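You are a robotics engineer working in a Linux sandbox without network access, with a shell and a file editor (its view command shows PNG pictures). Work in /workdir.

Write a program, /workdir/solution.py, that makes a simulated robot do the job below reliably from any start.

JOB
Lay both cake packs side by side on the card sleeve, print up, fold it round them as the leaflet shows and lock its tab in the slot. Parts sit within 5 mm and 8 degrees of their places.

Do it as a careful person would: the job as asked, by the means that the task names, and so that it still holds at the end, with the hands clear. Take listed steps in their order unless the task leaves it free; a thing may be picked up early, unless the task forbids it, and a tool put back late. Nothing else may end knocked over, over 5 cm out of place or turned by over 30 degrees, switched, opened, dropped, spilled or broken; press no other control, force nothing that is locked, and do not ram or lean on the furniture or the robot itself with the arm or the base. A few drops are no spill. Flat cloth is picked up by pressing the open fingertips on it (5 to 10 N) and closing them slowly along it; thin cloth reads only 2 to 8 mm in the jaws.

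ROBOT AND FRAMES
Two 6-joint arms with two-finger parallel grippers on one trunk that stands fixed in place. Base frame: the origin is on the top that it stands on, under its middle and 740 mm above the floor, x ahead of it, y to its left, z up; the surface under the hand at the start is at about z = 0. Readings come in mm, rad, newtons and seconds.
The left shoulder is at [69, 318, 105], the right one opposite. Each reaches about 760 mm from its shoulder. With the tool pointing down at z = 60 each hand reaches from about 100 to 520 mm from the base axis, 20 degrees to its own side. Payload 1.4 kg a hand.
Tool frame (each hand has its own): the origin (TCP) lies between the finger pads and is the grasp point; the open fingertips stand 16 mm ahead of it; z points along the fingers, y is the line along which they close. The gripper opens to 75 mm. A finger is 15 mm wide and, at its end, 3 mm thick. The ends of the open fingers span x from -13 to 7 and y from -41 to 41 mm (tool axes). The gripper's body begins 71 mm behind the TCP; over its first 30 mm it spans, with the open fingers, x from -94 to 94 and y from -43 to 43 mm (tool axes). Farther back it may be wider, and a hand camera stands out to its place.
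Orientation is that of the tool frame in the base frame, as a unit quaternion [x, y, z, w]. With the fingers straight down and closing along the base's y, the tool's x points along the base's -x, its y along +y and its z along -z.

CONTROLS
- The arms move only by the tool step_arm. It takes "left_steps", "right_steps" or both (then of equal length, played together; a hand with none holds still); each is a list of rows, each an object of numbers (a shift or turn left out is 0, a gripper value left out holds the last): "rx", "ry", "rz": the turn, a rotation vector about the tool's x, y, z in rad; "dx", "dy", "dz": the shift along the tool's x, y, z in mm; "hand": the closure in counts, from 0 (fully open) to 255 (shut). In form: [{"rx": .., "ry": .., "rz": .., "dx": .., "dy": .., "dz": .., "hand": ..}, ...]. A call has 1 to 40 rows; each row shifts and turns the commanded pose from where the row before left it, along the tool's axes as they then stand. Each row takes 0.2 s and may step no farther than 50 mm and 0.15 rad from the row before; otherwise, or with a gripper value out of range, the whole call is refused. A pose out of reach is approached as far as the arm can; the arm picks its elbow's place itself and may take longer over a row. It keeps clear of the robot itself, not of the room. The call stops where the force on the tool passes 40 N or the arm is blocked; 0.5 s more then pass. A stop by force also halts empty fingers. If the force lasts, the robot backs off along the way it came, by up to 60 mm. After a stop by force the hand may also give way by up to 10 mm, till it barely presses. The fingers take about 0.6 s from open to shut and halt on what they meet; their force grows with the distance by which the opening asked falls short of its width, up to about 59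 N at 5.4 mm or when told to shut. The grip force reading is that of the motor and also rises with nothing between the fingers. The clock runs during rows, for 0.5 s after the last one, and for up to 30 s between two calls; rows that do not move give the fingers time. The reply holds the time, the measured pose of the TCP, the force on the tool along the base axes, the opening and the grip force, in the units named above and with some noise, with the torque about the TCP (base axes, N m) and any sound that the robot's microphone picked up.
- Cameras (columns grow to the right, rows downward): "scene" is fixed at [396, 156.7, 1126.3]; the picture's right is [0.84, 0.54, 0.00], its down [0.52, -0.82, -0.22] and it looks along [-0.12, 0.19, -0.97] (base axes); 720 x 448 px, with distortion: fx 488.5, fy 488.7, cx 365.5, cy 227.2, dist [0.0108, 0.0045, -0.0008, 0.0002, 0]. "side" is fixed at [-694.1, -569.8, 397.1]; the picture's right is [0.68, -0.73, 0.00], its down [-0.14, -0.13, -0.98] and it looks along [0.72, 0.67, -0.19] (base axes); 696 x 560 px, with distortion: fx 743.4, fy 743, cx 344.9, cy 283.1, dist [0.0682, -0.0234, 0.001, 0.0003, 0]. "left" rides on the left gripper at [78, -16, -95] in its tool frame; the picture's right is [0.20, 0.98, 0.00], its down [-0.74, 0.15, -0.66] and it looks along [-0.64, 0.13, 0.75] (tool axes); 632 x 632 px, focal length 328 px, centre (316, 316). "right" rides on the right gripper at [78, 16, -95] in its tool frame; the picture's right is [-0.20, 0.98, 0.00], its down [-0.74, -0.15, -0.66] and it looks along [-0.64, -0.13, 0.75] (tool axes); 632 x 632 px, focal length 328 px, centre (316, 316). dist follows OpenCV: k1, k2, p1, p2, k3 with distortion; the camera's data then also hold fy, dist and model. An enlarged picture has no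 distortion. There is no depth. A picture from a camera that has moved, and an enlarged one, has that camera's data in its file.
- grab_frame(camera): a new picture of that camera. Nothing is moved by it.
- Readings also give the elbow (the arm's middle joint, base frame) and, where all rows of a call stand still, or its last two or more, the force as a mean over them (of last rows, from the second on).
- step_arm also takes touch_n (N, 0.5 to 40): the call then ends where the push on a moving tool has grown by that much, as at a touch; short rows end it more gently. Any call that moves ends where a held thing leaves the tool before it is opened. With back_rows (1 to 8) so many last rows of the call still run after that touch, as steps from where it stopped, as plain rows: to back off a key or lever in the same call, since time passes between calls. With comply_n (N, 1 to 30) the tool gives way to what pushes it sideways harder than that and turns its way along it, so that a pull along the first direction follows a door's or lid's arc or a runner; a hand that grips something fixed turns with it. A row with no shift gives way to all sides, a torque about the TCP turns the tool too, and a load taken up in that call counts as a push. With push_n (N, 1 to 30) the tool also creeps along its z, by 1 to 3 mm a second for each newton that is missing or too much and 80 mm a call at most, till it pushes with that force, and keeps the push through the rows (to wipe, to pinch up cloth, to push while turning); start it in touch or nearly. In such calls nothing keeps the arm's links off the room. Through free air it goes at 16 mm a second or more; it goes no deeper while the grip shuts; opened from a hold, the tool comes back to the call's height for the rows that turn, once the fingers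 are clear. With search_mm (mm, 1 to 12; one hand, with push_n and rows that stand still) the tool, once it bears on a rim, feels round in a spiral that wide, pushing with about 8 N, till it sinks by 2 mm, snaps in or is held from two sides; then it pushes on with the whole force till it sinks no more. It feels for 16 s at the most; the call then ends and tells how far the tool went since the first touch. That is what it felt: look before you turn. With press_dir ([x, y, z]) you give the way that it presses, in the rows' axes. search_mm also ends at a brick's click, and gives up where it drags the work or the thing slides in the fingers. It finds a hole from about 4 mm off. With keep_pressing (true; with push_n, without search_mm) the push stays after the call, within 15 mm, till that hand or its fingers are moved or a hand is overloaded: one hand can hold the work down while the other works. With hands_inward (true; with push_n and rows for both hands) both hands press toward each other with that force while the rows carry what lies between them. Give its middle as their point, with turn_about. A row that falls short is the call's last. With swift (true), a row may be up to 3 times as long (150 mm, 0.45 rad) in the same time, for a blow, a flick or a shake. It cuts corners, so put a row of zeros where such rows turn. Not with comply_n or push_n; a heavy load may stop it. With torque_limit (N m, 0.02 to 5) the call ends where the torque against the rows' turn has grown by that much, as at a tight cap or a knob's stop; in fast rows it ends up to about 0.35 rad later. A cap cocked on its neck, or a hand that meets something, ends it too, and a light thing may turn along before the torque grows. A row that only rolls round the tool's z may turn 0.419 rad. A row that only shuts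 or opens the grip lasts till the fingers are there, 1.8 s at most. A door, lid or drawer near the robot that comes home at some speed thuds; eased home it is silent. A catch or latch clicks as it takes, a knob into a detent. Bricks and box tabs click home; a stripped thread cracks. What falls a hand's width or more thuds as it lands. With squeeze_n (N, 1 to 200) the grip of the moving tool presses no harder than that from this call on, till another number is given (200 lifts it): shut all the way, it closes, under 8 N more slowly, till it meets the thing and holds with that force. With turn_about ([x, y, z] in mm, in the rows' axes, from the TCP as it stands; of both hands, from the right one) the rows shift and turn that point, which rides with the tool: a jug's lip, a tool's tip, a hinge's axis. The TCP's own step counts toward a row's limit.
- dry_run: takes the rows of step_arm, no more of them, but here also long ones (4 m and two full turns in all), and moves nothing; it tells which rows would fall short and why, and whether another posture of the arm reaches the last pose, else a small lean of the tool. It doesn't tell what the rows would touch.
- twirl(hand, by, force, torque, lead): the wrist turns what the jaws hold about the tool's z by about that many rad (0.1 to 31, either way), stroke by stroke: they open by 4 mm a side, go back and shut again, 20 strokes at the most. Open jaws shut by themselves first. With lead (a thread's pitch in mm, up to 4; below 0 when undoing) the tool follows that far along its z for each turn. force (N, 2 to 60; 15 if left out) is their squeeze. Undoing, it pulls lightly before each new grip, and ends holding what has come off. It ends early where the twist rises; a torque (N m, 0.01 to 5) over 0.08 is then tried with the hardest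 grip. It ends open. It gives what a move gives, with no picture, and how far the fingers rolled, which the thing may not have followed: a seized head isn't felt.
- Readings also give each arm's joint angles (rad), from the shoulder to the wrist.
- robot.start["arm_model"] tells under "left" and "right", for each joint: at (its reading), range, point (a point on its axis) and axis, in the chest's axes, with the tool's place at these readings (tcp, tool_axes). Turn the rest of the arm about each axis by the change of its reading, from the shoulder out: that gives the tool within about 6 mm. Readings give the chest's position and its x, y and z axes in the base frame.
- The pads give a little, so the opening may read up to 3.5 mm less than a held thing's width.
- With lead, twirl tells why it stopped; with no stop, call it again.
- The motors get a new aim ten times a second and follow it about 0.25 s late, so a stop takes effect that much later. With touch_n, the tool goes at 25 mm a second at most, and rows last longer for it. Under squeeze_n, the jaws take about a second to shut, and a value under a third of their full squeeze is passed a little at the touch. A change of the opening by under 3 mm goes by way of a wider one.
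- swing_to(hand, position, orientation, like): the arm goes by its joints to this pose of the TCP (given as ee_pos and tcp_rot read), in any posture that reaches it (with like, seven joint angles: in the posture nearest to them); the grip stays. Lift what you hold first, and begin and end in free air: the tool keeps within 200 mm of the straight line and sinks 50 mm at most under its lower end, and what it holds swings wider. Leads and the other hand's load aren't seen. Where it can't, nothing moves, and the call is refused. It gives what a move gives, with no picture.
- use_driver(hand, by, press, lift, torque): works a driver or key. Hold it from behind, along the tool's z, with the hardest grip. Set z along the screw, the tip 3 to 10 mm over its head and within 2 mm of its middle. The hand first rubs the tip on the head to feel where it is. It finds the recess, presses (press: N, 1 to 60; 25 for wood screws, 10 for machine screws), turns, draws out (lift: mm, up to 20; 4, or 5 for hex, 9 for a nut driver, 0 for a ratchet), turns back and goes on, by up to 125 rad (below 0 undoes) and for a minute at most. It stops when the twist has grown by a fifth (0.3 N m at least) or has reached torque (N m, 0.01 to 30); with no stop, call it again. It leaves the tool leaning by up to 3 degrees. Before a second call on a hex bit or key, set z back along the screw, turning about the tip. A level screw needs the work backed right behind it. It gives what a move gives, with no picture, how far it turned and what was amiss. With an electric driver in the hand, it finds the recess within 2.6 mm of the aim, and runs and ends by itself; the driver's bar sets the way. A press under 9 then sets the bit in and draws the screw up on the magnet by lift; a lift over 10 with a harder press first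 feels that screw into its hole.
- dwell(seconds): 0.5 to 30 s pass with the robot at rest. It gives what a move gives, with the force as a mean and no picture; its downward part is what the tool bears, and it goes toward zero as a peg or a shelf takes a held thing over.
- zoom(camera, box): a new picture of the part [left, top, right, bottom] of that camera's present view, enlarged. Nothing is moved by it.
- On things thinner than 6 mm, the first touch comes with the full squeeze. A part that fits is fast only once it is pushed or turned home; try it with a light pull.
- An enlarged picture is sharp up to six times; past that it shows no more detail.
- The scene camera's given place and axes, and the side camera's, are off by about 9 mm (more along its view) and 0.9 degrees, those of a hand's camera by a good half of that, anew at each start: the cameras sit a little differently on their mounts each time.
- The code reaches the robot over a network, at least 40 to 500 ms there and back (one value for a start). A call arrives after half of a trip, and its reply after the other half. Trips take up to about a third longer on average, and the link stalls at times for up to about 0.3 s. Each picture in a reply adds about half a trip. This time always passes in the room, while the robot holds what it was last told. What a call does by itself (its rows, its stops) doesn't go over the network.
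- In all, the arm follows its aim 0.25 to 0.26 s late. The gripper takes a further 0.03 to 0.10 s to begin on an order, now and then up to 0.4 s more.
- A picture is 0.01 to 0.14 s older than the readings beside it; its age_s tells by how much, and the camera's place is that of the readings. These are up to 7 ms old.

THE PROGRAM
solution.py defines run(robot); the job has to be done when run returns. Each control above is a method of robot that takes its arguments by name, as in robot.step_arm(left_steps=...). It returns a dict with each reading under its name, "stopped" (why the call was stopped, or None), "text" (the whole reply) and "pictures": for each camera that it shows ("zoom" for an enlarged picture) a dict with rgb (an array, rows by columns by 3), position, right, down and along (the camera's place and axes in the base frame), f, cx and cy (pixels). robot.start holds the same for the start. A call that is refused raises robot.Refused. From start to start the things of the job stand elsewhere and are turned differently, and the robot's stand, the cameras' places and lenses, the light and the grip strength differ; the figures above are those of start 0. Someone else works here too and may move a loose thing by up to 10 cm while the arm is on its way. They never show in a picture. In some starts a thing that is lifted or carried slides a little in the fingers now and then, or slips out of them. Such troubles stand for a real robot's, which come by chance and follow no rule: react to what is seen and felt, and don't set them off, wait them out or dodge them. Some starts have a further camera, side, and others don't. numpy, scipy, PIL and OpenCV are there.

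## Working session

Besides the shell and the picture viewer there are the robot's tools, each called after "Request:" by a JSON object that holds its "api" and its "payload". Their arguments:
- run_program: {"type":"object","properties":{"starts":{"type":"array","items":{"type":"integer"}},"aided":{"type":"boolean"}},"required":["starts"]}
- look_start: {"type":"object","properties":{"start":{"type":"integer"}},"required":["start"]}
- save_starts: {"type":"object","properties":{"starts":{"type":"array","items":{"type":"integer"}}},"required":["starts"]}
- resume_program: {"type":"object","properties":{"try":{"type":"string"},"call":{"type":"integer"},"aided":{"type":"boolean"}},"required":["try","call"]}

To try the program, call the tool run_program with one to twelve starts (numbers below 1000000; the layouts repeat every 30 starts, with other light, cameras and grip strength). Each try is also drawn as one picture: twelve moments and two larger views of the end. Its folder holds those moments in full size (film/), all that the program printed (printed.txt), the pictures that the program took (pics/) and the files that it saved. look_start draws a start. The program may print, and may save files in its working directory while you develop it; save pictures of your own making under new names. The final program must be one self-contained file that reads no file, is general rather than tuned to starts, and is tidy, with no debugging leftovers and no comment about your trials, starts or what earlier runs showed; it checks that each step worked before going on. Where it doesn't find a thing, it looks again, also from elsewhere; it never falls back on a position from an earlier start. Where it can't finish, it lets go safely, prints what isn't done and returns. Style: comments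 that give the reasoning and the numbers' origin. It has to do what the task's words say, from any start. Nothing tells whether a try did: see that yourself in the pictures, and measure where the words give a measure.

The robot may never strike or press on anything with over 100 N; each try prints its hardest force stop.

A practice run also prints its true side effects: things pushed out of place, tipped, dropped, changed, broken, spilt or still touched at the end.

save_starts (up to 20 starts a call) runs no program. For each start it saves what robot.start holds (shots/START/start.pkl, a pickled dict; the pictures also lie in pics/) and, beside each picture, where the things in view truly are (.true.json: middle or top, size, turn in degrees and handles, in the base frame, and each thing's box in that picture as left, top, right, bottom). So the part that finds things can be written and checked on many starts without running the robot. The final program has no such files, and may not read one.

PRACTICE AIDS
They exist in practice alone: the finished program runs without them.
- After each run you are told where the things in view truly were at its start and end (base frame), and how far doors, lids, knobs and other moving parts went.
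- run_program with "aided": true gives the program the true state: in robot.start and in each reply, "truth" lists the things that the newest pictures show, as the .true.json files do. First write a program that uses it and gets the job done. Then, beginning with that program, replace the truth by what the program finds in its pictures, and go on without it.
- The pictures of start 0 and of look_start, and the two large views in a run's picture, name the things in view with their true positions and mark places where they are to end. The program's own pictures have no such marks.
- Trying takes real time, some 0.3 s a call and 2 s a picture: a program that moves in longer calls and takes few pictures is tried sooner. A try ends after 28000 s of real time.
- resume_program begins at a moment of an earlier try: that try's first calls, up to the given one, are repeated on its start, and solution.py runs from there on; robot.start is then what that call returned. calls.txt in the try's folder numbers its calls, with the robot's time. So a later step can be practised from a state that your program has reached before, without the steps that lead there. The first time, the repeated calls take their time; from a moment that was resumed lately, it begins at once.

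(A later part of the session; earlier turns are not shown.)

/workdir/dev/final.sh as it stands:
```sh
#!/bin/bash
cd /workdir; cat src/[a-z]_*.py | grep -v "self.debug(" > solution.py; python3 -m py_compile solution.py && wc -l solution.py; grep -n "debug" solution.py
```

```bash
cd /workdir; sed -n 1840,2219p bak/final_080.py
```

```text
    def release(self, height, width, spread=2.0):
        """Open the hand and rise. The pack is then below it, to within about `spread` mm."""
        pack, T = self.belief.held, self.tool() @ self.load()
        self.belief.held = None
        self.belief.put(pack, shift(z=height) @ flat(spot_of(T)), [spread, spread, 0, 0, 0, spread / 50])
        self.arm.grip(width)
        self.rise(HOVER - GRIP_HEIGHT, 6)

    def carry(self, pack, place, aside=0.0):
        """Move a pack to this pose in the sleeve's frame, coming in from `aside` along its x."""
        turned = self.pick_up(pack, place)
        if turned is None:
            sleeve, *packs = self.belief.spots()
            cost, spot = self.slides.parking(packs[pack - 1], packs[2 - pack], sleeve[None])
            if cost == np.inf or place[Z, 3] < CARD / 2:
                return self.drag_out(pack)
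            return self.carry(pack, inv(self.sleeve()) @ flat(spot))

        def over(height, x=0.0):
            return self.sleeve() @ shift(x, 0, height) @ turned @ inv(self.load())

        self.check_hold()
        self.travel_to(over(22, aside))
        self.check_hold()
        self.glance()
        self.go(over(22))
        self.arm.settle()
        self.go(over(5), 6)
        self.arm.settle(0.9)
        self.check_hold()
        self.go(over(-2), 3)
        self.release(place[Z, 3], PACK[Y] + (4 if aside else 12))
        self.belief.loosen(SLEEVE, 1, 0.5)
        if aside:
            self.belief.loosen(3 - pack, 2, 1)
        if pack not in self.glance():
            self.look([pack])

    def lies_at(self, pack, x, play=2.5):
        return (np.abs(self.on_sleeve(pack) - [x, 0, 0]) < [play, ACROSS, rad(4)]).all()

    def lay_packs(self):
        """Lay the packs crosswise on the base panel, the one next to the hinges first."""
        places = FIRST_PLACE, FIRST_PLACE - PACK[Y] - GAP
        self.look([SLEEVE, *PACKS])
        misses = []
        for _ in range(8):
            if not self.creased and self.room.folding_room(self.belief.spots()[:1])[0] < SCANT:
                self.bring_sleeve()
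            first, second = sorted(PACKS, key=lambda pack: norm(self.on_sleeve(pack)[:2] - [36, 0]))
            if self.lies_at(first, places[0], 5) and self.lies_at(second, places[1] + 2.5, 5):
                return
            if self.lies_at(first, places[0]):
                pack, x, aside = second, self.on_sleeve(first)[X] - PACK[Y] - GAP, -15
            else:
                pack, x, aside = first, places[0], 0
            # The hand's errors tend to repeat, so near misses are allowed for, the more the surer.
            bias = sum(misses) / (len(misses) + 1)
            y = -PARALLAX * self.camera_side() - bias
            self.carry(pack, shift(x, y, CARD) @ turn(Z, np.pi / 2), aside)
            if ACROSS < abs(self.on_sleeve(pack)[Y]) < 7:
                misses.append(self.on_sleeve(pack)[Y] + bias)
        raise Setback('the packs do not come to lie in their places')

    def packs_within(self, along, across, degrees):
        """Whether both packs are so near (mm along and across the sleeve) to their places."""
        spots = np.array(sorted(map(self.on_sleeve, PACKS), key=lambda spot: -spot[X]))
        spots[:, X] -= PACK_PLACES
        return (np.abs(spots) < [along, across, rad(degrees)]).all()

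    def snug_packs(self):
        """Nudge the far pack off the slot. The side wall will bring the near one up to it."""
        if not self.packs_within(12, 4.7, 7.5):
            self.lay_packs()
        pack = min(PACKS, key=lambda pack: self.on_sleeve(pack)[X])

        def beside(x, z):
            return self.hand_at(x - PACK[Y] / 2, z, *NUDGING, -OPEN / 2)

        # Seen from beyond, the pack's glossy side mirrors the lip. So the camera stays just over
        # its top, 33 mm from the sleeve's middle, from where the lip still shows.
        view = beside(-33 - (inv(self.sleeve()) @ beside(0, 58) @ self.mount)[X, 3], 58)
        self.travel_to(view, OPEN)
        aim = FAR_PLACE
        for nudges in range(4):
            if len(self.glance()) < 3:
                raise Setback('packs and sleeve cannot be made out')
            x = self.on_sleeve(pack)[X]
            if x > FAR_PLACE - 1.3 or nudges == 3:
                return
            if nudges:
                aim += min(0.7 * (FAR_PLACE - x), 2)
            self.go(beside(x - 8, 54))
            self.go(beside(x - 7, 20), 6)
            self.arm.settle()
            self.go(beside(aim, 20), 2)
            self.arm.settle()
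            self.go(beside(x - 6, 54), 6)
            self.go(view)
            self.belief.loosen(SLEEVE, 1.5, 0.5)
            self.belief.loosen(pack, 3, 1.5)

    # ---- folding

    def see_folds(self, guesses):
        """Measure the hinges, which are likely to be near one of these guesses."""
        self.belief.bend(guesses[0], 8)
        self.guesses = list(guesses)
        self.look([SLEEVE, *PACKS])

    def curled(self):
        """Whether the top stands steep enough to be pushed over, with its tab wall bent."""
        side, top, tab = np.degrees(self.belief.folds())
        # With the top's hinge less creased, the push would slide the sleeve instead of bending it.
        return side + top > 42 and top > 13 and tab > 52

    def locked(self):
        return np.abs(self.belief.folds() - LOCKED_FOLDS).max() < rad(12)

    def pinching(self, folds, along=PINCH_DEPTH):
        """The pose with the tab wall between the pads, and the fingertips `along` from its hinge."""
        return self.hand_at(*on_panel(folds, 3, along), pinch_tilt(self.camera_side(), self.arm.side))

    def pinch(self):
        """Take hold of the tab wall. Returns the hinges' angles as it is then held."""
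        def astride(along):
            x, z, slope = on_panel(np.degrees(self.belief.folds()), 3, along)
            lean = max(slope, PINCH_LEAN)
            return self.hand_at(x, max(z, lowest + 13 * np.cos(rad(lean))), lean,
                                pinch_tilt(self.camera_side(), self.arm.side))

        # Opened by 26 mm, the lower fingertip passes 5.5 mm over the table. It keeps higher where
        # it comes in from beyond the table's edge, on which it could catch.
        inside = self.room.table.inside(placed(self.sleeve(), grid([215, 285], [0], [0]))).min(-1)
        lowest = 8 if inside.min() < 0 < inside.max() else 5.5
        self.travel_to(shift(z=25) @ astride(62), 26)
        self.creased = True
        self.go(astride(62))
        # The hand's errors are other ones in this slanting posture, so it looks once more.
        self.glance([SLEEVE])
        folds = np.degrees(self.belief.folds())
        self.go(astride(45), 6)
        self.arm.settle()
        if folds.sum() > PINCH_LEAN:
            self.go(self.pinching(folds), 6)
            self.arm.settle()
        else:
            # Jaws that shut askew on card that lies on the table jerk it from under the packs.
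            # So the lower finger first lifts the wall, till that lies along the pads.
            self.go(astride(18), 8)
            low, folds = folds + [0, 0, PINCH_LEAN - folds.sum()], np.maximum(folds, [18, 14, 0])
            self.go(self.pinching(low), 3, width=14)
            self.glide([self.pinching(row) for row in between([low, folds], [1.5, 1.5, 3])])
        self.arm.grip(0, squeeze=15)
        return folds

    def swing(self, stages, along):
        """Swing the tab wall, held `along` from its hinge, through these angles of the hinges."""
        for folds, goal in zip(stages, stages[1:]):
            # Card reads 1.1 to 1.8 mm in the jaws, and nothing reads 0.
            if not 0.5 < self.arm.width < 4:
                raise Setback('the fingers do not hold the tab wall')
            self.belief.bend(rad(goal), 8)
            self.glide([self.pinching(row, along) for row in between([folds, goal], [2.5, 3, 6])])

    def held_depth(self):
        """How far from its hinge the tab wall is held; less if the hand would lack room."""
        self.disturb(6, 2)
        along = HELD_DEPTH
        # The camera may be looking past the table's edge here, and then tells nothing.
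        with suppress(Setback):
            if SLEEVE in self.glance():
                wall = self.sleeve() @ panel_frames(self.belief.folds())[3]
                along = placed(inv(wall) @ self.tool(), [[0, 0, TIP]])[0, X] + PANELS[3] / 2
        depths = np.linspace(np.clip(along, LEAST_DEPTH, 38), LEAST_DEPTH, 8)
        paths = [self.postures([self.pinching(row, depth) for row in WALL_CREASING]) for depth in depths]
        room = self.room.clearance(np.array(paths), CARD).min(-1)
        return depths[np.minimum(room, SCANT).argmax()]

    def crease(self):
        """Bend the hinges so far that the card stays curled toward the packs."""
        self.swing([self.pinch(), *TAB_CREASING], PINCH_DEPTH)
        # The side wall is short, so each mm of error in the depth costs it a degree of crease.
        self.swing(WALL_CREASING, self.held_depth())
        self.arm.grip(30)
        self.go(self.pinching(WALL_CREASING[-1], 75), 8)
        self.disturb(9, 4)
        self.see_folds(CURLED_FOLDS + LYING_FOLDS)
        if not self.curled():
            raise Setback('the card does not stay curled')

    def move_tips(self, top, outer, tilt):
        """Bring one fingertip to `top` and the other to `outer` (x, z)."""
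        across = np.subtract(top, outer)
        lean = 90 + np.degrees(np.arctan2(across[1], across[0]))
        # The jaws make a change of under 3 mm by way of a wider opening.
        width = norm(across) if abs(norm(across) - self.arm.width) > 3 else None
        self.go(self.hand_at(*np.add(top, outer) / 2, lean, tilt), 5, width)

    def see_tab(self):
        """Where (x, z) the end of the tab is now."""
        self.disturb(2, 1)
        self.belief.bend(self.belief.folds().copy(), 4)
        # By sight alone, the wall could be taken for its mirror image in the glossy pack.
        self.belief.feel_tab_wall(self.arm.q, self.arm.width)
        if SLEEVE not in self.glance():
            raise Setback('the tab cannot be made out')
        return (panel_frames(self.belief.folds())[3] @ shift(PANELS[3] / 2 + TAB))[[X, Z], 3]

    def nip(self, width, narrower, inward, lift):
        """Close and shift the hand a little, with its fingertips still STAGGER apart in height."""
        tool = self.belief.tool(self.arm.goal)
        lean = np.arcsin(STAGGER / narrower) - np.arcsin(STAGGER / width)
        pivot = shift(*placed(tool, [[0, 0, TIP]])[0]) @ turn(Z, self.belief.spots()[SLEEVE, 2])
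        self.go(pivot @ shift(inward, 0, lift) @ turn(Y, -lean) @ inv(pivot) @ tool, 4, narrower)
        # Closing jaws overshoot, and take another moment to come back.
        if abs(self.arm.width - narrower) > 1.2:
            self.arm.send([{}])

    def tuck_in(self, width):
        """Lower the tab into the slot by sight. Returns whether it clicked."""
        # The arm can't make small sideways moves, but the opening can: each mm of closing
        # brings the tab 1.4 mm inward. It sinks 1.7 mm for each mm that the hand does.
        # Pressed down, it drifts outward by half a mm, so it is aimed that much inside.
        aim, self.arm.clicked = SLOT + 0.5, False
        for _ in range(24):
            x, z = self.see_tab()
            if self.arm.clicked:
                break
            if z < 6.7 and abs(aim - x) < 0.7:
                hover = self.belief.tool(self.arm.goal)
                self.glide(shift(z=np.array([-0.4, -0.7, -0.7]) * z) @ hover,
                           force=np.outer([0, 0.5, 1], 3 * DOWN))
                if self.arm.clicked:
                    break
                aim -= np.clip(self.see_tab()[0] - SLOT, -1.5, 1.5)
                self.go(shift(z=1.5) @ hover, 3)
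            elif z < CARD + 0.7:
                self.rise(max(self.arm.miss() - 3, 2.5))
            else:
                narrower = np.clip(width - np.clip((aim - x) / 1.4, -4, 4), 42, 66)
                inward = min(aim - x, 3) if width == narrower == 42 else 0
                # While it is far off, it stays high enough not to catch on the lip.
                height = np.clip(4.5 + 0.8 * abs(aim - x), 5, 10)
                self.nip(width, narrower, inward, np.clip((height - z) / 1.7, -8, 0))
                width = narrower
        return self.arm.clicked

    def push_over(self, tilt):
        """Lay the top over the packs with one fingertip, and open the hand beside it."""
        def pushing(side, top, lean, off=3.0, tilt=tilt, width=0.0):
            return self.hand_at(*on_panel((side, top, 0), 2, PUSHED_AT, off)[:2], lean, tilt, width / 2)

        side, top = np.degrees(self.belief.folds()[:2])
        start = side, top, np.interp(side + top, [42, 66, 160], [30, 49, 76])
        stages = [stage for stage in PUSHING_OVER[:-1] if stage[0] + stage[1] > side + top + 10]
        self.travel_to(pushing(*start, 28, tilt + 6), 0)
        self.disturb(2, 1)
        self.belief.bend(SPRUNG_FOLDS, 8)
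        rows = between([start, start, *stages, PUSHING_OVER[-1]], [2.5, 3, 3])
        self.glide([pushing(*row) for row in rows])
        self.arm.settle(2)
        # A sliding fingertip would drag the top along. So the hand shifts as it opens, and the
        # jaws, which follow their orders sooner than the arm, get them a row later.
        widths = np.r_[0:72:6, 66]
        self.glide([pushing(*PUSHING_OVER[-1], width=width) for width in widths[1:]], widths[:-1])
        self.disturb(4, 2)
        self.belief.bend(rad([90, 81, 66]), 7)
        if SLEEVE not in self.glance():
            self.belief.bend(SPRUNG_FOLDS, 8)
            raise Setback('the top cannot be made out')

    def lock(self):
        """Push the curled card over the packs and steer the tab into the slot."""
        if self.locked():
            return
        if not self.curled():
            self.crease()
        # This is the last chance to put right a pack that has been moved.
        if not self.packs_within(7.5, 4.7, 7.5):
            self.lay_packs()
        if min(self.on_sleeve(pack)[X] for pack in PACKS) < FAR_PLACE - 2.2:
            self.snug_packs()
        tilt = max(LOCK_TILTS, key=lambda tilt: min(
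            self.room.room_for(self.sleeve() @ lock_poses(self.camera_side(), tilt), 40).min(), 5))
        self.push_over(tilt)
        # If the side wall still leans out, the fingertip drags the top on: 0.76 mm for each degree.
        drag = np.clip(0.76 * (91 - np.degrees(self.belief.folds()[0])), 0, 9)
        if drag:
            self.go(shift(*self.sleeve()[:3, X] * -drag) @ self.belief.tool(self.arm.goal), 2)
        # One fingertip holds the top down, but still 12 mm above the packs so that the tab
        # clears the lip. The other comes down beyond the tab wall's hinge and bends that square.
        top = np.array([-3.0 - drag, 56.0])
        for outer in (-68, 66), (-68, 48), (-66, 36), (-58, 28), (-51, top[1] - STAGGER):
            self.move_tips(top, outer, tilt)
        self.belief.bend(rad([86, 87, 87]), 5)
        clicked = self.tuck_in(norm(top - outer))
        self.go(self.hand_at(top[X], 52, 110, tilt, 32), 6, width=64)
        self.go(self.hand_at(-28, 120, 110, tilt, 32))
        self.see_folds([LOCKED_FOLDS, SPRUNG_FOLDS][::1 if clicked else -1])
        if not self.locked():
            raise Setback('the tab did not lock')

    def retire(self):
        self.step_aside(self.outline(PACKS))

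    # ---- setbacks

    def draw_back(self):
        """Take the fingers 45 mm off the work: along themselves, or else where there is room."""
        tool = self.belief.tool(self.arm.goal)
        outward = np.r_[tool[:2, 3] - self.room.base, 0] / norm(tool[:2, 3] - self.room.base)
        ways = np.array([-tool[:3, Z] + DOWN / -2, -DOWN, outward - DOWN, -outward - DOWN])
        ways = ways / norm(ways, axis=-1, keepdims=True) * np.arange(0, 50, 9)[:, None, None]
        tools = shift(*np.moveaxis(ways, -1, 0)) @ tool
        room = self.room.clearance(self.belief.readings_for(tools), self.arm.width)
        free = np.logical_and.accumulate(room > np.minimum(room[0], 0) - 3)
        way = free.sum(0).argmax()
        self.glide(tools[free[:, way], way])

    def let_go(self):
        """Set down what is held, and take the fingers off the work, as far as that goes."""
        if self.belief.held and self.holds_pack():
            with suppress(Setback):
                self.rise(-(self.tool() @ self.load())[Z, 3], 5)
        with suppress(Setback):
            if not self.belief.held:
                self.arm.grip(min(self.arm.width + 8, OPEN))
            elif self.holds_pack():
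                self.release(CARD / 2, PACK[Y] + 12, 4)
            else:
                self.release(CARD / 2, OPEN, 15)
        if self.tool()[Z, 3] < (200 if self.creased else 80):
            with suppress(Setback):
                self.draw_back()

    def persist(self, step):
        """Do a step; after a setback let go, look at everything anew and try again."""
        for attempt in range(10):
            try:
                if attempt:
                    self.let_go()
                    self.disturb(9, 4)
                    if self.creased:
                        self.guesses = [self.belief.folds().copy(), *LYING_FOLDS, *CURLED_FOLDS,
                                        SPRUNG_FOLDS, LOCKED_FOLDS]
                    self.look([SLEEVE, *PACKS])
                return step(self)
            except (Setback, self.robot.Refused) as setback:
                print('Setback:', setback)
                if "robot's body" in str(setback):
                    self.room.wariness += 3
        raise Setback('it kept going wrong')

    def prepare(self):
        self.survey()
        self.slides = Slides(self.room)


def run(robot):
    steps = {'finding the things': Job.prepare, 'making room for the fold': Job.bring_sleeve,
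             'laying the packs on the sleeve': Job.lay_packs,
             'drawing the packs together': Job.snug_packs, 'folding and locking': Job.lock,
             'taking the hand away': Job.retire}
    job, left = None, list(steps)
    try:
        job = Job(robot)
        for name, step in steps.items():
            job.persist(step)
            left.remove(name)
    except Setback as setback:
        print(f"Giving up, as {setback}. Not done: {', '.join(left)}.")
        for step in (Job.let_go, Job.retire) if job else ():
            with suppress(Setback, robot.Refused):
                step(job)
        return
    if job.packs_within(5, 5, 8):
        print('Both packs are in the sleeve, and its tab is locked.')
    else:
        print('Not done: the tab is locked, but a pack lies over 5 mm or 8 degrees off its place.')
```

```bash
cd /workdir; mkdir -p bak/src_087 && cp src/*.py bak/src_087/; cp bak/src_080/*.py src/; bash dev/final.sh; cmp solution.py bak/final_080.py && echo same_as_080
```

```text
2219 solution.py
same_as_080
```

Request:
{"api": "run_program", "payload": {"starts": [258,259,260,261,262,263,264,265,266,267,268,269]}}

```text
start 258: the program ran to its end; ended at 759 s after 317 calls; force stops 0; side effects: none; picture: runs/088_start258/film.png
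truly, at the start (base frame, mm): card sleeve middle [197.0, 407.0, 1.0], turned -106.0 degrees; cake pack middle [362.0, 257.0, 20.0], turned -36.0 degrees; cake pack middle [424.0, 450.0, 20.0], turned -51.0 degrees; twin pack leaflet middle [360.0, -29.0, 133.0], turned -139.0 degrees; card sleeve side wall middle [174.0, 328.0, 1.0], turned to -0.0 degrees (shut 90.0, open 0.0); card sleeve top panel middle [153.0, 256.0, 1.0], turned to -0.0 degrees (shut 90.0, open 0.0)
truly, at the end (base frame, mm): card sleeve middle [330.0, 590.0, 1.0], turned 140.0 degrees; cake pack middle [343.0, 578.0, 22.0], turned 50.0 degrees; cake pack middle [306.0, 612.0, 22.0], turned -130.0 degrees; card sleeve tab wall middle [365.0, 561.0, 23.0], turned to 85.8 degrees (shut 90.0, open 0.0); twin pack leaflet middle [360.0, -29.0, 133.0], turned -139.0 degrees; card sleeve top panel middle [322.0, 597.0, 44.0], turned to 94.5 degrees (shut 90.0, open 0.0); card sleeve side wall middle [282.0, 630.0, 23.0], turned to 85.4 degrees (shut 90.0, open 0.0)
truly, parts that move: card sleeve side wall turns from 90 (shut) to 0 (open) degrees: -0 at the start, -0 to 100.6 on the way, 85.4 at the end; card sleeve top panel turns from 90 (shut) to 0 (open) degrees: -0 at the start, -0.1 to 94.5 on the way, 94.5 at the end; card sleeve tab wall turns from 90 (shut) to 0 (open) degrees: 20 at the start, 19.6 to 140.7 on the way, 85.8 at the end
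Setback: the tab cannot be made out
Setback: the sleeve is not to be found
Both packs are in the sleeve, and its tab is locked.

start 259: the program ran to its end; ended at 606 s after 292 calls; force stops 0; side effects: none; picture: runs/088_start259/film.png
truly, at the start (base frame, mm): card sleeve middle [70.0, -131.0, 1.0], turned 100.0 degrees; cake pack middle [191.0, -403.0, 20.0], turned 115.0 degrees; cake pack middle [46.0, -511.0, 20.0], turned -34.0 degrees; card sleeve tab wall middle [29.0, 97.0, 8.0], turned to 20.0 degrees (shut 90.0, open 0.0)
truly, at the end (base frame, mm): card sleeve middle [30.0, -664.0, 1.0], turned 8.0 degrees; cake pack middle [11.0, -667.0, 22.0], turned 98.0 degrees; cake pack middle [61.0, -660.0, 22.0], turned -82.0 degrees; card sleeve tab wall middle [-16.0, -670.0, 23.0], turned to 86.7 degrees (shut 90.0, open 0.0); card sleeve top panel middle [39.0, -663.0, 44.0], turned to 92.1 degrees (shut 90.0, open 0.0); card sleeve side wall middle [91.0, -656.0, 23.0], turned to 87.9 degrees (shut 90.0, open 0.0); twin pack leaflet middle [-189.0, -217.0, 133.0], turned 96.0 degrees
truly, parts that move: card sleeve tab wall turns from 90 (shut) to 0 (open) degrees: 20 at the start, 19.2 to 140.8 on the way, 86.7 at the end; card sleeve side wall turns from 90 (shut) to 0 (open) degrees: -0 at the start, -0.1 to 95.5 on the way, 87.9 at the end; card sleeve top panel turns from 90 (shut) to 0 (open) degrees: -0 at the start, -0.4 to 92.1 on the way, 92.1 at the end
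Setback: right hand out of reach, approached as far as the arm can: row 21 (row 21: the arm would meet the robot's body; short by 11.0 mm and 0.052 rad)
Setback: stopped in row 14 (right hand): the held thing left the tool; the commanded pose is now the measured one
Setback: the pack slipped out of the fingers
Both packs are in the sleeve, and its tab is locked.

start 260: the program ran to its end; ended at 888 s after 339 calls; force stops 0; side effects: none; picture: runs/088_start260/film.png
truly, at the start (base frame, mm): card sleeve middle [237.0, 248.0, 1.0], turned 174.0 degrees; cake pack middle [347.0, 428.0, 20.0], turned 173.0 degrees; cake pack middle [448.0, 574.0, 20.0], turned 142.0 degrees; twin pack leaflet middle [405.0, 79.0, 133.0], turned -133.0 degrees; card sleeve side wall middle [155.0, 256.0, 1.0], turned to -0.0 degrees (shut 90.0, open 0.0); card sleeve top panel middle [80.0, 264.0, 1.0], turned to -0.0 degrees (shut 90.0, open 0.0); card sleeve tab wall middle [7.0, 271.0, 8.0], turned to 20.0 degrees (shut 90.0, open 0.0)
truly, at the end (base frame, mm): card sleeve middle [395.0, 469.0, 1.0], turned 88.0 degrees; cake pack middle [394.0, 450.0, 22.0], turned -3.0 degrees; cake pack middle [396.0, 500.0, 22.0], turned -4.0 degrees; card sleeve tab wall middle [402.0, 642.0, 109.0], turned to 59.0 degrees (shut 90.0, open 0.0); card sleeve top panel middle [401.0, 609.0, 51.0], turned to 28.1 degrees (shut 90.0, open 0.0); card sleeve side wall middle [399.0, 550.0, 7.0], turned to 16.3 degrees (shut 90.0, open 0.0); twin pack leaflet middle [405.0, 79.0, 133.0], turned -133.0 degrees
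truly, parts that move: card sleeve side wall turns from 90 (shut) to 0 (open) degrees: -0 at the start, -0.1 to 72.1 on the way, 16.3 at the end; card sleeve top panel turns from 90 (shut) to 0 (open) degrees: -0 at the start, -0.1 to 72.3 on the way, 28.1 at the end; card sleeve tab wall turns from 90 (shut) to 0 (open) degrees: 20 at the start, 19.6 to 139.9 on the way, 59 at the end
Setback: the arm finds no free way
Setback: a pack cannot be made out
Setback: the top cannot be made out
Setback: the top cannot be made out
Setback: the top cannot be made out
Setback: the hand cannot reach that far
Setback: the hand cannot reach that far
Setback: the hand cannot reach that far
Setback: the hand cannot reach that far
Setback: the hand cannot reach that far
Setback: the hand cannot reach that far
Setback: the hand cannot reach that far
Giving up, as it kept going wrong. Not done: folding and locking, taking the hand away.

start 261: the program ran to its end; ended at 495 s after 230 calls; force stops 0; side effects: none; picture: runs/088_start261/film.png
truly, at the start (base frame, mm): card sleeve middle [134.0, 188.0, 1.0], turned -92.0 degrees; cake pack middle [221.0, 357.0, 20.0], turned 124.0 degrees; cake pack middle [279.0, 547.0, 20.0], turned -89.0 degrees; card sleeve tab wall middle [127.0, -43.0, 8.0], turned to 20.0 degrees (shut 90.0, open 0.0); twin pack leaflet middle [425.0, 227.0, 133.0], turned -94.0 degrees; card sleeve top panel middle [129.0, 31.0, 1.0], turned to -0.0 degrees (shut 90.0, open 0.0)
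truly, at the end (base frame, mm): card sleeve middle [167.0, 613.0, 1.0], turned 174.0 degrees; cake pack middle [186.0, 611.0, 22.0], turned 84.0 degrees; cake pack middle [136.0, 615.0, 22.0], turned -96.0 degrees
truly, parts that move: card sleeve tab wall turns from 90 (shut) to 0 (open) degrees: 20 at the start, 19.4 to 141.4 on the way, 88.4 at the end; card sleeve top panel turns from 90 (shut) to 0 (open) degrees: -0 at the start, -0 to 91.2 on the way, 91.2 at the end; card sleeve side wall turns from 90 (shut) to 0 (open) degrees: -0 at the start, -0.3 to 95.7 on the way, 88.8 at the end
Setback: stopped in row 15 (left hand): the held thing left the tool; the commanded pose is now the measured one
Setback: the fingers came down on something
Setback: the fingers came down on something
Setback: the fingers came down on something
Both packs are in the sleeve, and its tab is locked.

start 262: the program ran to its end; ended at 427 s after 182 calls; force stops 0; side effects: none; picture: runs/088_start262/film.png
truly, at the start (base frame, mm): card sleeve middle [226.0, 321.0, 1.0], turned 143.0 degrees; cake pack middle [398.0, 350.0, 20.0], turned 122.0 degrees; cake pack middle [343.0, 544.0, 20.0], turned 8.0 degrees; card sleeve tab wall middle [42.0, 461.0, 8.0], turned to 20.0 degrees (shut 90.0, open 0.0); card sleeve top panel middle [100.0, 417.0, 1.0], turned to -0.0 degrees (shut 90.0, open 0.0); card sleeve side wall middle [160.0, 371.0, 1.0], turned to -0.0 degrees (shut 90.0, open 0.0); twin pack leaflet middle [451.0, 51.0, 133.0], turned -139.0 degrees
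truly, at the end (base frame, mm): card sleeve middle [368.0, 421.0, 1.0], turned 119.0 degrees; cake pack middle [353.0, 449.0, 22.0], turned 29.0 degrees; cake pack middle [379.0, 406.0, 22.0], turned -151.0 degrees; card sleeve tab wall middle [390.0, 381.0, 23.0], turned to 87.5 degrees (shut 90.0, open 0.0); card sleeve top panel middle [363.0, 428.0, 44.0], turned to 92.6 degrees (shut 90.0, open 0.0); twin pack leaflet middle [451.0, 51.0, 133.0], turned -139.0 degrees; card sleeve side wall middle [338.0, 475.0, 23.0], turned to 87.3 degrees (shut 90.0, open 0.0)
truly, parts that move: card sleeve tab wall turns from 90 (shut) to 0 (open) degrees: 20 at the start, 19.9 to 140.9 on the way, 87.5 at the end; card sleeve top panel turns from 90 (shut) to 0 (open) degrees: -0 at the start, -0.1 to 92.6 on the way, 92.6 at the end; card sleeve side wall turns from 90 (shut) to 0 (open) degrees: -0 at the start, -0 to 95.7 on the way, 87.3 at the end
Both packs are in the sleeve, and its tab is locked.

start 263: the program ran to its end; ended at 573 s after 293 calls; force stops 0; side effects: none; picture: runs/088_start263/film.png
truly, at the start (base frame, mm): card sleeve middle [162.0, 171.0, 1.0], turned -178.0 degrees; cake pack middle [233.0, 328.0, 20.0], turned -167.0 degrees; cake pack middle [371.0, 417.0, 20.0], turned -95.0 degrees; twin pack leaflet middle [416.0, 67.0, 133.0], turned -147.0 degrees; card sleeve side wall middle [80.0, 168.0, 1.0], turned to -0.0 degrees (shut 90.0, open 0.0); card sleeve top panel middle [5.0, 166.0, 1.0], turned to -0.0 degrees (shut 90.0, open 0.0)
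truly, at the end (base frame, mm): card sleeve middle [456.0, 479.0, 1.0], turned 125.0 degrees; cake pack middle [467.0, 465.0, 22.0], turned -145.0 degrees; cake pack middle [438.0, 505.0, 22.0], turned -145.0 degrees; twin pack leaflet middle [416.0, 67.0, 133.0], turned -147.0 degrees; card sleeve tab wall middle [482.0, 442.0, 23.0], turned to 88.6 degrees (shut 90.0, open 0.0); card sleeve top panel middle [451.0, 487.0, 44.0], turned to 92.3 degrees (shut 90.0, open 0.0); card sleeve side wall middle [421.0, 530.0, 23.0], turned to 87.6 degrees (shut 90.0, open 0.0)
truly, parts that move: card sleeve side wall turns from 90 (shut) to 0 (open) degrees: -0 at the start, -0.1 to 95.4 on the way, 87.6 at the end; card sleeve top panel turns from 90 (shut) to 0 (open) degrees: -0 at the start, -0.1 to 92.4 on the way, 92.3 at the end; card sleeve tab wall turns from 90 (shut) to 0 (open) degrees: 20 at the start, 0 to 139.4 on the way, 88.6 at the end
Setback: stopped in row 20 (left hand): the held thing left the tool; the commanded pose is now the measured one
Both packs are in the sleeve, and its tab is locked.

start 264: the program ran to its end; ended at 493 s after 275 calls; force stops 0; side effects: none; picture: runs/088_start264/film.png
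truly, at the start (base frame, mm): card sleeve middle [239.0, 244.0, 1.0], turned 131.0 degrees; cake pack middle [264.0, 397.0, 20.0], turned -53.0 degrees; cake pack middle [372.0, 430.0, 20.0], turned -41.0 degrees; card sleeve tab wall middle [86.0, 418.0, 8.0], turned to 20.0 degrees (shut 90.0, open 0.0); twin pack leaflet middle [361.0, -6.0, 133.0], turned -145.0 degrees; card sleeve top panel middle [135.0, 362.0, 1.0], turned to -0.0 degrees (shut 90.0, open 0.0); card sleeve side wall middle [184.0, 306.0, 1.0], turned to -0.0 degrees (shut 90.0, open 0.0)
truly, at the end (base frame, mm): card sleeve middle [467.0, 474.0, 1.0], turned 117.0 degrees; cake pack middle [476.0, 459.0, 22.0], turned 27.0 degrees; cake pack middle [453.0, 504.0, 22.0], turned 27.0 degrees; card sleeve tab wall middle [487.0, 434.0, 23.0], turned to 86.1 degrees (shut 90.0, open 0.0); card sleeve top panel middle [462.0, 483.0, 44.0], turned to 94.2 degrees (shut 90.0, open 0.0); twin pack leaflet middle [361.0, -6.0, 133.0], turned -145.0 degrees; card sleeve side wall middle [439.0, 529.0, 23.0], turned to 85.7 degrees (shut 90.0, open 0.0)
truly, parts that move: card sleeve tab wall turns from 90 (shut) to 0 (open) degrees: 20 at the start, 20 to 140 on the way, 86.1 at the end; card sleeve top panel turns from 90 (shut) to 0 (open) degrees: -0 at the start, -0.3 to 94.2 on the way, 94.2 at the end; card sleeve side wall turns from 90 (shut) to 0 (open) degrees: -0 at the start, -0.1 to 92.8 on the way, 85.7 at the end
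Both packs are in the sleeve, and its tab is locked.

start 265: the program ran to its end; ended at 523 s after 227 calls; force stops 0; side effects: none; picture: runs/088_start265/film.png
truly, at the start (base frame, mm): card sleeve middle [128.0, 188.0, 1.0], turned -169.0 degrees; cake pack middle [286.0, 320.0, 20.0], turned 121.0 degrees; cake pack middle [371.0, 451.0, 20.0], turned 163.0 degrees; twin pack leaflet middle [414.0, 54.0, 133.0], turned -119.0 degrees; card sleeve side wall middle [47.0, 172.0, 1.0], turned to -0.0 degrees (shut 90.0, open 0.0)
truly, at the end (base frame, mm): card sleeve middle [386.0, 472.0, 1.0], turned 120.0 degrees; cake pack middle [396.0, 456.0, 22.0], turned -150.0 degrees; cake pack middle [369.0, 498.0, 22.0], turned -150.0 degrees; card sleeve tab wall middle [409.0, 432.0, 23.0], turned to 89.4 degrees (shut 90.0, open 0.0); card sleeve top panel middle [382.0, 479.0, 44.0], turned to 91.9 degrees (shut 90.0, open 0.0); card sleeve side wall middle [355.0, 524.0, 23.0], turned to 88.0 degrees (shut 90.0, open 0.0); twin pack leaflet middle [414.0, 54.0, 133.0], turned -119.0 degrees
truly, parts that move: card sleeve side wall turns from 90 (shut) to 0 (open) degrees: -0 at the start, -0.1 to 94.5 on the way, 88 at the end; card sleeve top panel turns from 90 (shut) to 0 (open) degrees: -0 at the start, -0.3 to 91.9 on the way, 91.9 at the end; card sleeve tab wall turns from 90 (shut) to 0 (open) degrees: 20 at the start, 19.6 to 140.1 on the way, 89.4 at the end
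Both packs are in the sleeve, and its tab is locked.

start 266: the program ran to its end; ended at 399 s after 204 calls; force stops 0; side effects: none; picture: runs/088_start266/film.png
truly, at the start (base frame, mm): card sleeve middle [254.0, 256.0, 1.0], turned -133.0 degrees; cake pack middle [336.0, 441.0, 20.0], turned -1.0 degrees; cake pack middle [455.0, 540.0, 20.0], turned 152.0 degrees; twin pack leaflet middle [395.0, 62.0, 133.0], turned -121.0 degrees; card sleeve side wall middle [197.0, 196.0, 1.0], turned to -0.0 degrees (shut 90.0, open 0.0); card sleeve top panel middle [145.0, 142.0, 1.0], turned to -0.0 degrees (shut 90.0, open 0.0); card sleeve tab wall middle [95.0, 88.0, 8.0], turned to 20.0 degrees (shut 90.0, open 0.0)
truly, at the end (base frame, mm): card sleeve middle [441.0, 537.0, 1.0], turned 129.0 degrees; cake pack middle [452.0, 522.0, 22.0], turned 39.0 degrees; cake pack middle [420.0, 560.0, 22.0], turned -141.0 degrees; card sleeve tab wall middle [470.0, 501.0, 23.0], turned to 88.2 degrees (shut 90.0, open 0.0); card sleeve top panel middle [435.0, 543.0, 44.0], turned to 91.5 degrees (shut 90.0, open 0.0); card sleeve side wall middle [402.0, 584.0, 23.0], turned to 88.4 degrees (shut 90.0, open 0.0); twin pack leaflet middle [395.0, 62.0, 133.0], turned -121.0 degrees
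truly, parts that move: card sleeve side wall turns from 90 (shut) to 0 (open) degrees: -0 at the start, -0.1 to 95.4 on the way, 88.4 at the end; card sleeve top panel turns from 90 (shut) to 0 (open) degrees: -0 at the start, -0.1 to 91.5 on the way, 91.5 at the end; card sleeve tab wall turns from 90 (shut) to 0 (open) degrees: 20 at the start, 19.4 to 140.4 on the way, 88.2 at the end
Both packs are in the sleeve, and its tab is locked.

start 267: the program ran to its end; ended at 349 s after 181 calls; force stops 0; side effects: none; picture: runs/088_start267/film.png
truly, at the start (base frame, mm): card sleeve middle [234.0, 221.0, 1.0], turned 25.0 degrees; cake pack middle [258.0, 422.0, 20.0], turned -37.0 degrees; cake pack middle [453.0, 461.0, 20.0], turned -9.0 degrees; card sleeve top panel middle [377.0, 288.0, 1.0], turned to -0.0 degrees (shut 90.0, open 0.0); card sleeve side wall middle [309.0, 256.0, 1.0], turned to -0.0 degrees (shut 90.0, open 0.0); card sleeve tab wall middle [443.0, 319.0, 8.0], turned to 20.0 degrees (shut 90.0, open 0.0); twin pack leaflet middle [516.0, 129.0, 133.0], turned -121.0 degrees
truly, at the end (base frame, mm): card sleeve middle [400.0, 421.0, 1.0], turned 111.0 degrees; cake pack middle [391.0, 450.0, 22.0], turned 21.0 degrees; cake pack middle [407.0, 403.0, 22.0], turned 21.0 degrees; card sleeve tab wall middle [417.0, 378.0, 23.0], turned to 87.6 degrees (shut 90.0, open 0.0); twin pack leaflet middle [516.0, 129.0, 133.0], turned -121.0 degrees; card sleeve top panel middle [398.0, 428.0, 44.0], turned to 91.7 degrees (shut 90.0, open 0.0); card sleeve side wall middle [379.0, 478.0, 23.0], turned to 88.2 degrees (shut 90.0, open 0.0)
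truly, parts that move: card sleeve top panel turns from 90 (shut) to 0 (open) degrees: -0 at the start, -0.1 to 91.7 on the way, 91.7 at the end; card sleeve side wall turns from 90 (shut) to 0 (open) degrees: -0 at the start, -0 to 95.7 on the way, 88.2 at the end; card sleeve tab wall turns from 90 (shut) to 0 (open) degrees: 20 at the start, 20 to 142.3 on the way, 87.6 at the end
Both packs are in the sleeve, and its tab is locked.

start 268: the program ran to its end; ended at 395 s after 191 calls; force stops 0; side effects: none; picture: runs/088_start268/film.png
truly, at the start (base frame, mm): card sleeve middle [269.0, 204.0, 1.0], turned -171.0 degrees; cake pack middle [425.0, 391.0, 20.0], turned -15.0 degrees; cake pack middle [441.0, 572.0, 20.0], turned 146.0 degrees; twin pack leaflet middle [338.0, -20.0, 133.0], turned -142.0 degrees; card sleeve side wall middle [188.0, 191.0, 1.0], turned to -0.0 degrees (shut 90.0, open 0.0); card sleeve top panel middle [113.0, 179.0, 1.0], turned to -0.0 degrees (shut 90.0, open 0.0); card sleeve tab wall middle [41.0, 167.0, 8.0], turned to 20.0 degrees (shut 90.0, open 0.0)
truly, at the end (base frame, mm): card sleeve middle [374.0, 430.0, 1.0], turned 118.0 degrees; cake pack middle [383.0, 413.0, 22.0], turned 28.0 degrees; cake pack middle [358.0, 456.0, 22.0], turned -152.0 degrees; card sleeve tab wall middle [396.0, 389.0, 23.0], turned to 88.7 degrees (shut 90.0, open 0.0); card sleeve top panel middle [370.0, 437.0, 44.0], turned to 91.7 degrees (shut 90.0, open 0.0); twin pack leaflet middle [338.0, -20.0, 133.0], turned -142.0 degrees; card sleeve side wall middle [345.0, 483.0, 23.0], turned to 88.2 degrees (shut 90.0, open 0.0)
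truly, parts that move: card sleeve side wall turns from 90 (shut) to 0 (open) degrees: -0 at the start, -0.1 to 95.7 on the way, 88.2 at the end; card sleeve top panel turns from 90 (shut) to 0 (open) degrees: -0 at the start, -0.1 to 91.7 on the way, 91.7 at the end; card sleeve tab wall turns from 90 (shut) to 0 (open) degrees: 20 at the start, 19.5 to 141 on the way, 88.7 at the end
Both packs are in the sleeve, and its tab is locked.

start 269: the program ran to its end; ended at 463 s after 214 calls; force stops 0; side effects: none; picture: runs/088_start269/film.png
truly, at the start (base frame, mm): card sleeve middle [228.0, 286.0, 1.0], turned -135.0 degrees; cake pack middle [390.0, 533.0, 20.0], turned 119.0 degrees; cake pack middle [517.0, 381.0, 20.0], turned 135.0 degrees; twin pack leaflet middle [391.0, 76.0, 133.0], turned -137.0 degrees; card sleeve side wall middle [170.0, 228.0, 1.0], turned to -0.0 degrees (shut 90.0, open 0.0)
truly, at the end (base frame, mm): card sleeve middle [406.0, 461.0, 1.0], turned 121.0 degrees; cake pack middle [390.0, 489.0, 22.0], turned -150.0 degrees; cake pack middle [415.0, 446.0, 22.0], turned -150.0 degrees; card sleeve tab wall middle [429.0, 422.0, 23.0], turned to 86.0 degrees (shut 90.0, open 0.0); card sleeve top panel middle [401.0, 469.0, 44.0], turned to 93.9 degrees (shut 90.0, open 0.0); twin pack leaflet middle [391.0, 76.0, 133.0], turned -137.0 degrees; card sleeve side wall middle [374.0, 514.0, 23.0], turned to 86.0 degrees (shut 90.0, open 0.0)
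truly, parts that move: card sleeve side wall turns from 90 (shut) to 0 (open) degrees: -0 at the start, -0 to 90.1 on the way, 86 at the end; card sleeve top panel turns from 90 (shut) to 0 (open) degrees: -0 at the start, -0.1 to 93.9 on the way, 93.9 at the end; card sleeve tab wall turns from 90 (shut) to 0 (open) degrees: 20 at the start, 19.5 to 140.3 on the way, 86 at the end
Setback: the hand is held back
Both packs are in the sleeve, and its tab is locked.
```

View /workdir/runs/088_start260/film.png

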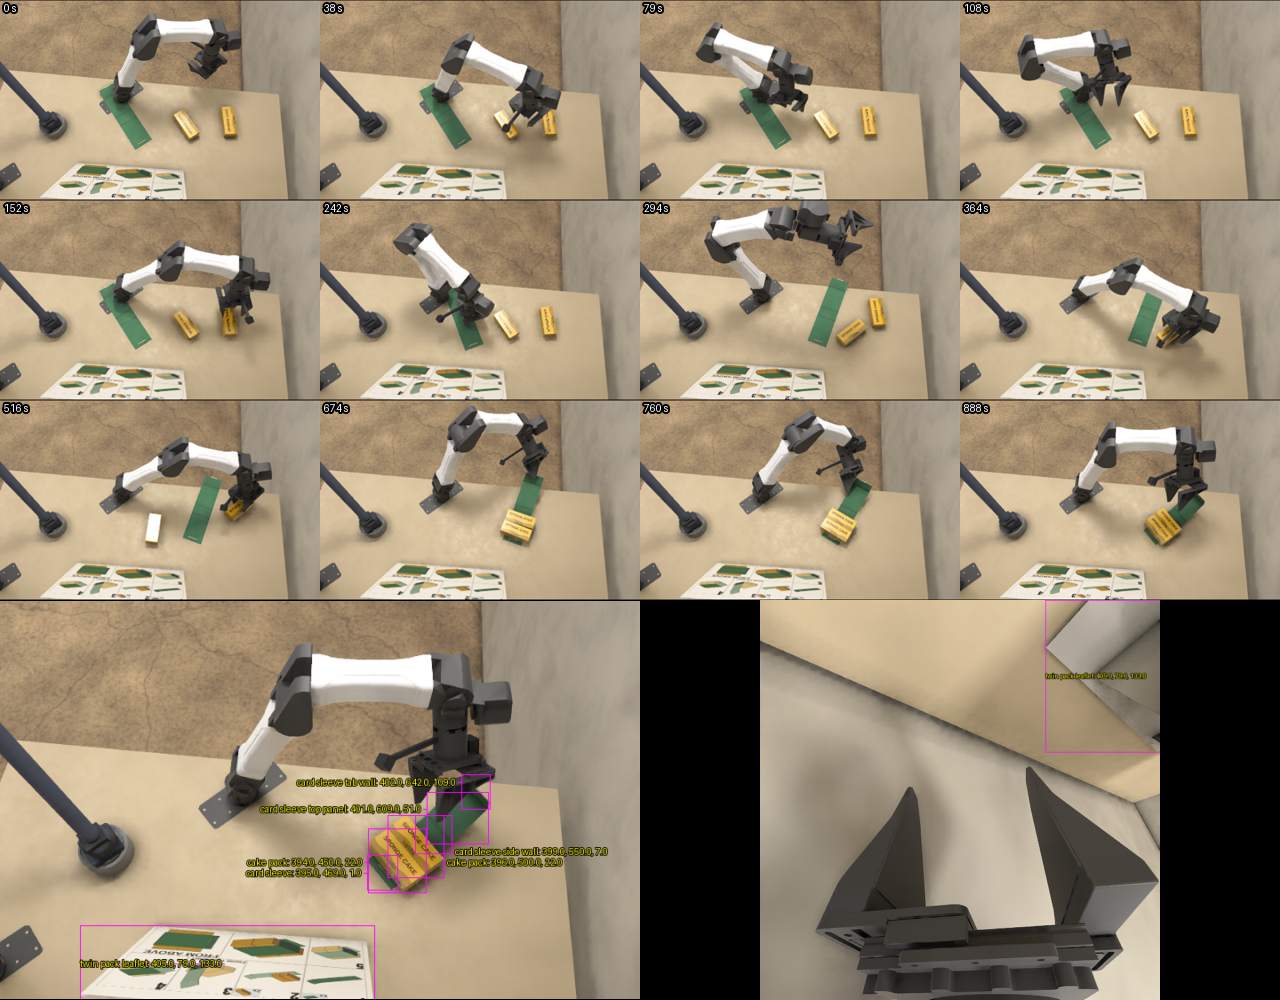

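```bash
cd /workdir; ls runs/088_start260; ls runs/088_start260/pics | grep png | tr '\n' ' '; echo; cut -c1-150 runs/088_start260/calls.txt | sed -n '1,5p'; wc -l runs/088_start260/calls.txt; ls dev
```

```text
calls.txt
film
film.png
pics
printed.txt
solution.py
000_left.png 000_right.png 000_scene.png 000_side.png 004_scene.png 008_left.png 011_left.png 014_left.png 017_left.png 020_left.png 024_left.png 028_left.png 031_left.png 034_scene.png 037_left.png 040_scene.png 043_left.png 046_scene.png 050_left.png 052_left.png 057_left.png 059_left.png 063_left.png 065_left.png 069_left.png 071_left.png 087_left.png 090_left.png 093_left.png 095_left.png 103_left.png 105_left.png 114_left.png 116_left.png 124_left.png 126_left.png 130_scene.png 132_left.png 135_scene.png 137_left.png 140_scene.png 142_left.png 145_scene.png 147_left.png 150_left.png 153_left.png 155_left.png 158_left.png 160_left.png 163_left.png 166_left.png 168_left.png 170_left.png 177_left.png 186_left.png 188_left.png 196_left.png 198_left.png 201_left.png 208_left.png 220_left.png 222_left.png 231_left.png 239_left.png 241_left.png 247_left.png 255_left.png 257_left.png 263_left.png 274_left.png 276_left.png 283_left.png 293_left.png 296_left.png 306_left.png 309_left.png 324_left.png 334_left.png 338_left.png 342_left.png 347_left.png 351_left.png 357_left.png 361_left.png 365_left.png 370_left.png 373_left.png 376_left.png 379_left.png 382_left.png 
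1 5.3 s step_arm
2 6.3 s swing_to
3 6.6 s grab_frame
4 14.4 s step_arm
5 15.4 s swing_to
339 runs/088_start260/calls.txt
build.sh
cal1.py
cal2.py
cal3.py
cal4.py
cal_006_start29.pkl
ck.py
drag.py
e1.py
e10.py
e11.py
e12.py
e13.py
e14.py
e15.py
e16.py
e17.py
e18.py
e19.py
e2.py
e20.py
e21.py
e22.py
e23.py
e24.py
e3.py
e4.py
e5.py
e6.py
e7.py
e8.py
e9.py
ed.py
ekf.py
final.sh
gauge.py
gauge2.py
hook.py
kin.py
kin0.py
last.sh
leaf.py
lean.py
lib0.py
lib1.py
lib2.py
lk.sh
lk2.sh
log.sh
m.png
mock.py
mont.py
nips.py
nips2.py
ortho.py
ov_arm.py
overview.py
p1.py
p2.py
packs.sh
ph.py
plan.py
poses_006_start29.pkl
presses.py
presses2.py
px.py
py.py
r61.py
r_swing.py
replay.py
res.py
rp.py
rp2.py
rp3.py
rp4.py
rp5.py
survey.pkl
survey.py
t.py
t_guard.py
t_guard2.py
t_k.py
t_lock.py
t_plan.py
t_route.py
t_see.py
t_strokes.py
t_survey.py
tips.py
v73.png
vis0.py
x_guard.py
x_nip.py
x_reach.py
x_rot.py
ybias.py
ys.py
```

```bash
cd /workdir; cat dev/mont.py; cat dev/replay.py | head -60; cat dev/rp5.py | head -40; sed -n '255,339p' runs/088_start260/calls.txt | tr '\n' ';'
```

```text
import sys, cv2, numpy as np, os
def mont(files,out,cols=3,w=640,h=None):
    ims=[]
    for f in files:
        im=cv2.imread(f); hh=h or int(w*im.shape[0]/im.shape[1])
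        s=w/im.shape[1]; im=cv2.resize(im,None,fx=s,fy=s,interpolation=cv2.INTER_AREA if s<1 else cv2.INTER_CUBIC)
        cv2.putText(im,os.path.basename(f)[:-4],(5,18),0,0.55,(0,0,255),2)
        ims.append(im)
    rows=[]
    for i in range(0,len(ims),cols):
        r=ims[i:i+cols]; H=max(x.shape[0] for x in r)
        r=[cv2.copyMakeBorder(x,0,H-x.shape[0],0,w-x.shape[1],0) for x in r]
        while len(r)<cols: r.append(np.zeros_like(r[0]))
        rows.append(np.hstack(r))
    cv2.imwrite(out,np.vstack(rows))
if __name__=='__main__':
    mont(sys.argv[4:],sys.argv[1],int(sys.argv[2]),int(sys.argv[3]))
import pickle,glob,sys,time,os
for f in sorted(glob.glob('/workdir/src/[a-z]_*.py')): exec(open(f).read())
np.set_printoptions(precision=2,suppress=True,linewidth=200)
def load(fn):
    d=pickle.load(open(fn,'rb'));B=Belief.__new__(Belief);B.__dict__.update(d['B'])
    p=Picture.__new__(Picture);p.__dict__.update(d['p']);p.rgb=p.rgb.astype(np.float32)
    p.blind=np.unpackbits(d['blind'])[:p.rgb.shape[0]*p.rgb.shape[1]].reshape(p.rgb.shape[:2])>0
    C=B.camera(p)
    cells=grid(range(-200,300,12),range(-300,300,12)) if p.mount is None else C[:2,3]+grid(range(-400,400,12),range(-400,400,12))
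    p.sort_colours(C,on_table(cells))
    return B,p,d
def exp(self):
    folds = np.degrees(self.belief.folds())
    tilt = pinch_tilt(self.camera_side(), self.arm.side)
    lean = max(folds.sum(), PINCH_LEAN)
    def astride(along):
        x, z, _ = on_panel(folds, 3, along)
        return self.hand_at(x, max(z, 3 + 13 * np.cos(rad(lean))), lean, tilt)
    def say(tag):
        self.robot.grab_frame(camera='scene'); _print(tag, tips_line(self), truth_line())
    self.travel_to(shift(z=25) @ astride(62), 26)
    self.creased = True
    self.go(astride(62))
    self.glance([SLEEVE])
    folds = np.degrees(self.belief.folds())
    self.go(astride(45), 6)
    self.arm.settle()
    self.go(astride(18), 8)
    def state():
        self.robot.grab_frame(camera='scene'); S = flat(_sp(TRUTH['card sleeve']))
        return np.array(sorted(spot_of(inv(S) @ flat(_sp(t)))[:2].tolist() for t in TRUTH['packs'])).ravel()
    a = state(); _print('astride', truth_line())
    low = folds + [0, 0, lean - folds.sum()]
    high = folds + np.array([22, 19, 0])
    self.go(self.hand_at(*on_panel(low, 3, PINCH_DEPTH), tilt), 3, width=14)
    self.glide([self.hand_at(*on_panel(row, 3, PINCH_DEPTH), tilt) for row in between([low, high], [1.5, 1.5, 3])])
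    b = state(); _print('lifted', b - a, tips_line(self), truth_line())
    self.arm.grip(0)
    b = state(); _print('shut', b - a, tips_line(self), truth_line())
RESUME = (CK, exp)
255 638.6 s step_arm;256 639.0 s grab_frame;257 641.2 s step_arm;258 643.3 s step_arm;259 644.3 s step_arm;260 646.7 s step_arm;261 647.7 s step_arm;262 648.7 s step_arm;263 649.8 s step_arm;264 652.0 s step_arm;265 653.7 s step_arm;266 654.0 s grab_frame;267 662.2 s step_arm;268 663.8 s step_arm;269 664.1 s grab_frame;270 666.0 s step_arm;271 667.0 s step_arm;272 668.6 s step_arm;273 670.2 s step_arm;274 673.9 s step_arm;275 675.5 s step_arm;276 678.1 s step_arm;277 680.2 s step_arm;278 682.4 s step_arm;279 684.7 s step_arm;280 687.3 s step_arm;281 690.0 s step_arm;282 691.9 s step_arm;283 692.2 s grab_frame;284 694.6 s step_arm;285 696.3 s step_arm;286 697.8 s step_arm;287 700.2 s step_arm;288 703.1 s step_arm;289 704.6 s step_arm;290 706.8 s step_arm;291 710.7 s step_arm;292 711.0 s grab_frame;293 719.6 s step_arm;294 725.6 s step_arm;295 728.9 s step_arm;296 729.2 s grab_frame;297 732.0 s step_arm;298 734.0 s step_arm;299 747.5 s step_arm;300 747.9 s grab_frame;301 760.5 s step_arm;302 767.5 s step_arm;303 770.8 s step_arm;304 771.1 s grab_frame;305 774.1 s step_arm;306 776.1 s step_arm;307 790.8 s step_arm;308 791.0 s grab_frame;309 804.9 s step_arm;310 811.8 s step_arm;311 812.8 s step_arm;312 816.0 s step_arm;313 816.3 s grab_frame;314 819.3 s step_arm;315 821.3 s step_arm;316 827.5 s step_arm;317 827.9 s grab_frame;318 833.7 s step_arm;319 835.7 s step_arm;320 838.3 s step_arm;321 838.6 s grab_frame;322 844.5 s step_arm;323 846.5 s step_arm;324 848.6 s step_arm;325 849.0 s grab_frame;326 855.2 s step_arm;327 857.3 s step_arm;328 857.7 s grab_frame;329 863.0 s step_arm;330 865.3 s step_arm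;331 865.6 s grab_frame;332 871.9 s step_arm;333 873.9 s step_arm;334 874.2 s grab_frame;335 879.2 s step_arm;336 881.4 s step_arm;337 881.6 s grab_frame;338 886.6 s step_arm;339 888.2 s step_arm;
```

```bash
cd /workdir; python3 - <<'E'
from PIL import Image, ImageDraw
n=[293,296,306,309,324,334,338,342,347,351,357,361,365,370,373,382]
W=Image.new('RGB',(4*400,4*400))
for i,k in enumerate(n):
    im=Image.open(f'runs/088_start260/pics/{k:03d}_left.png').convert('RGB').resize((400,400))
    ImageDraw.Draw(im).text((5,5),str(k),fill=(255,0,0))
    W.paste(im,(i%4*400,i//4*400))
W.save('dev/m.png')
E
```

```text
(no output)
```

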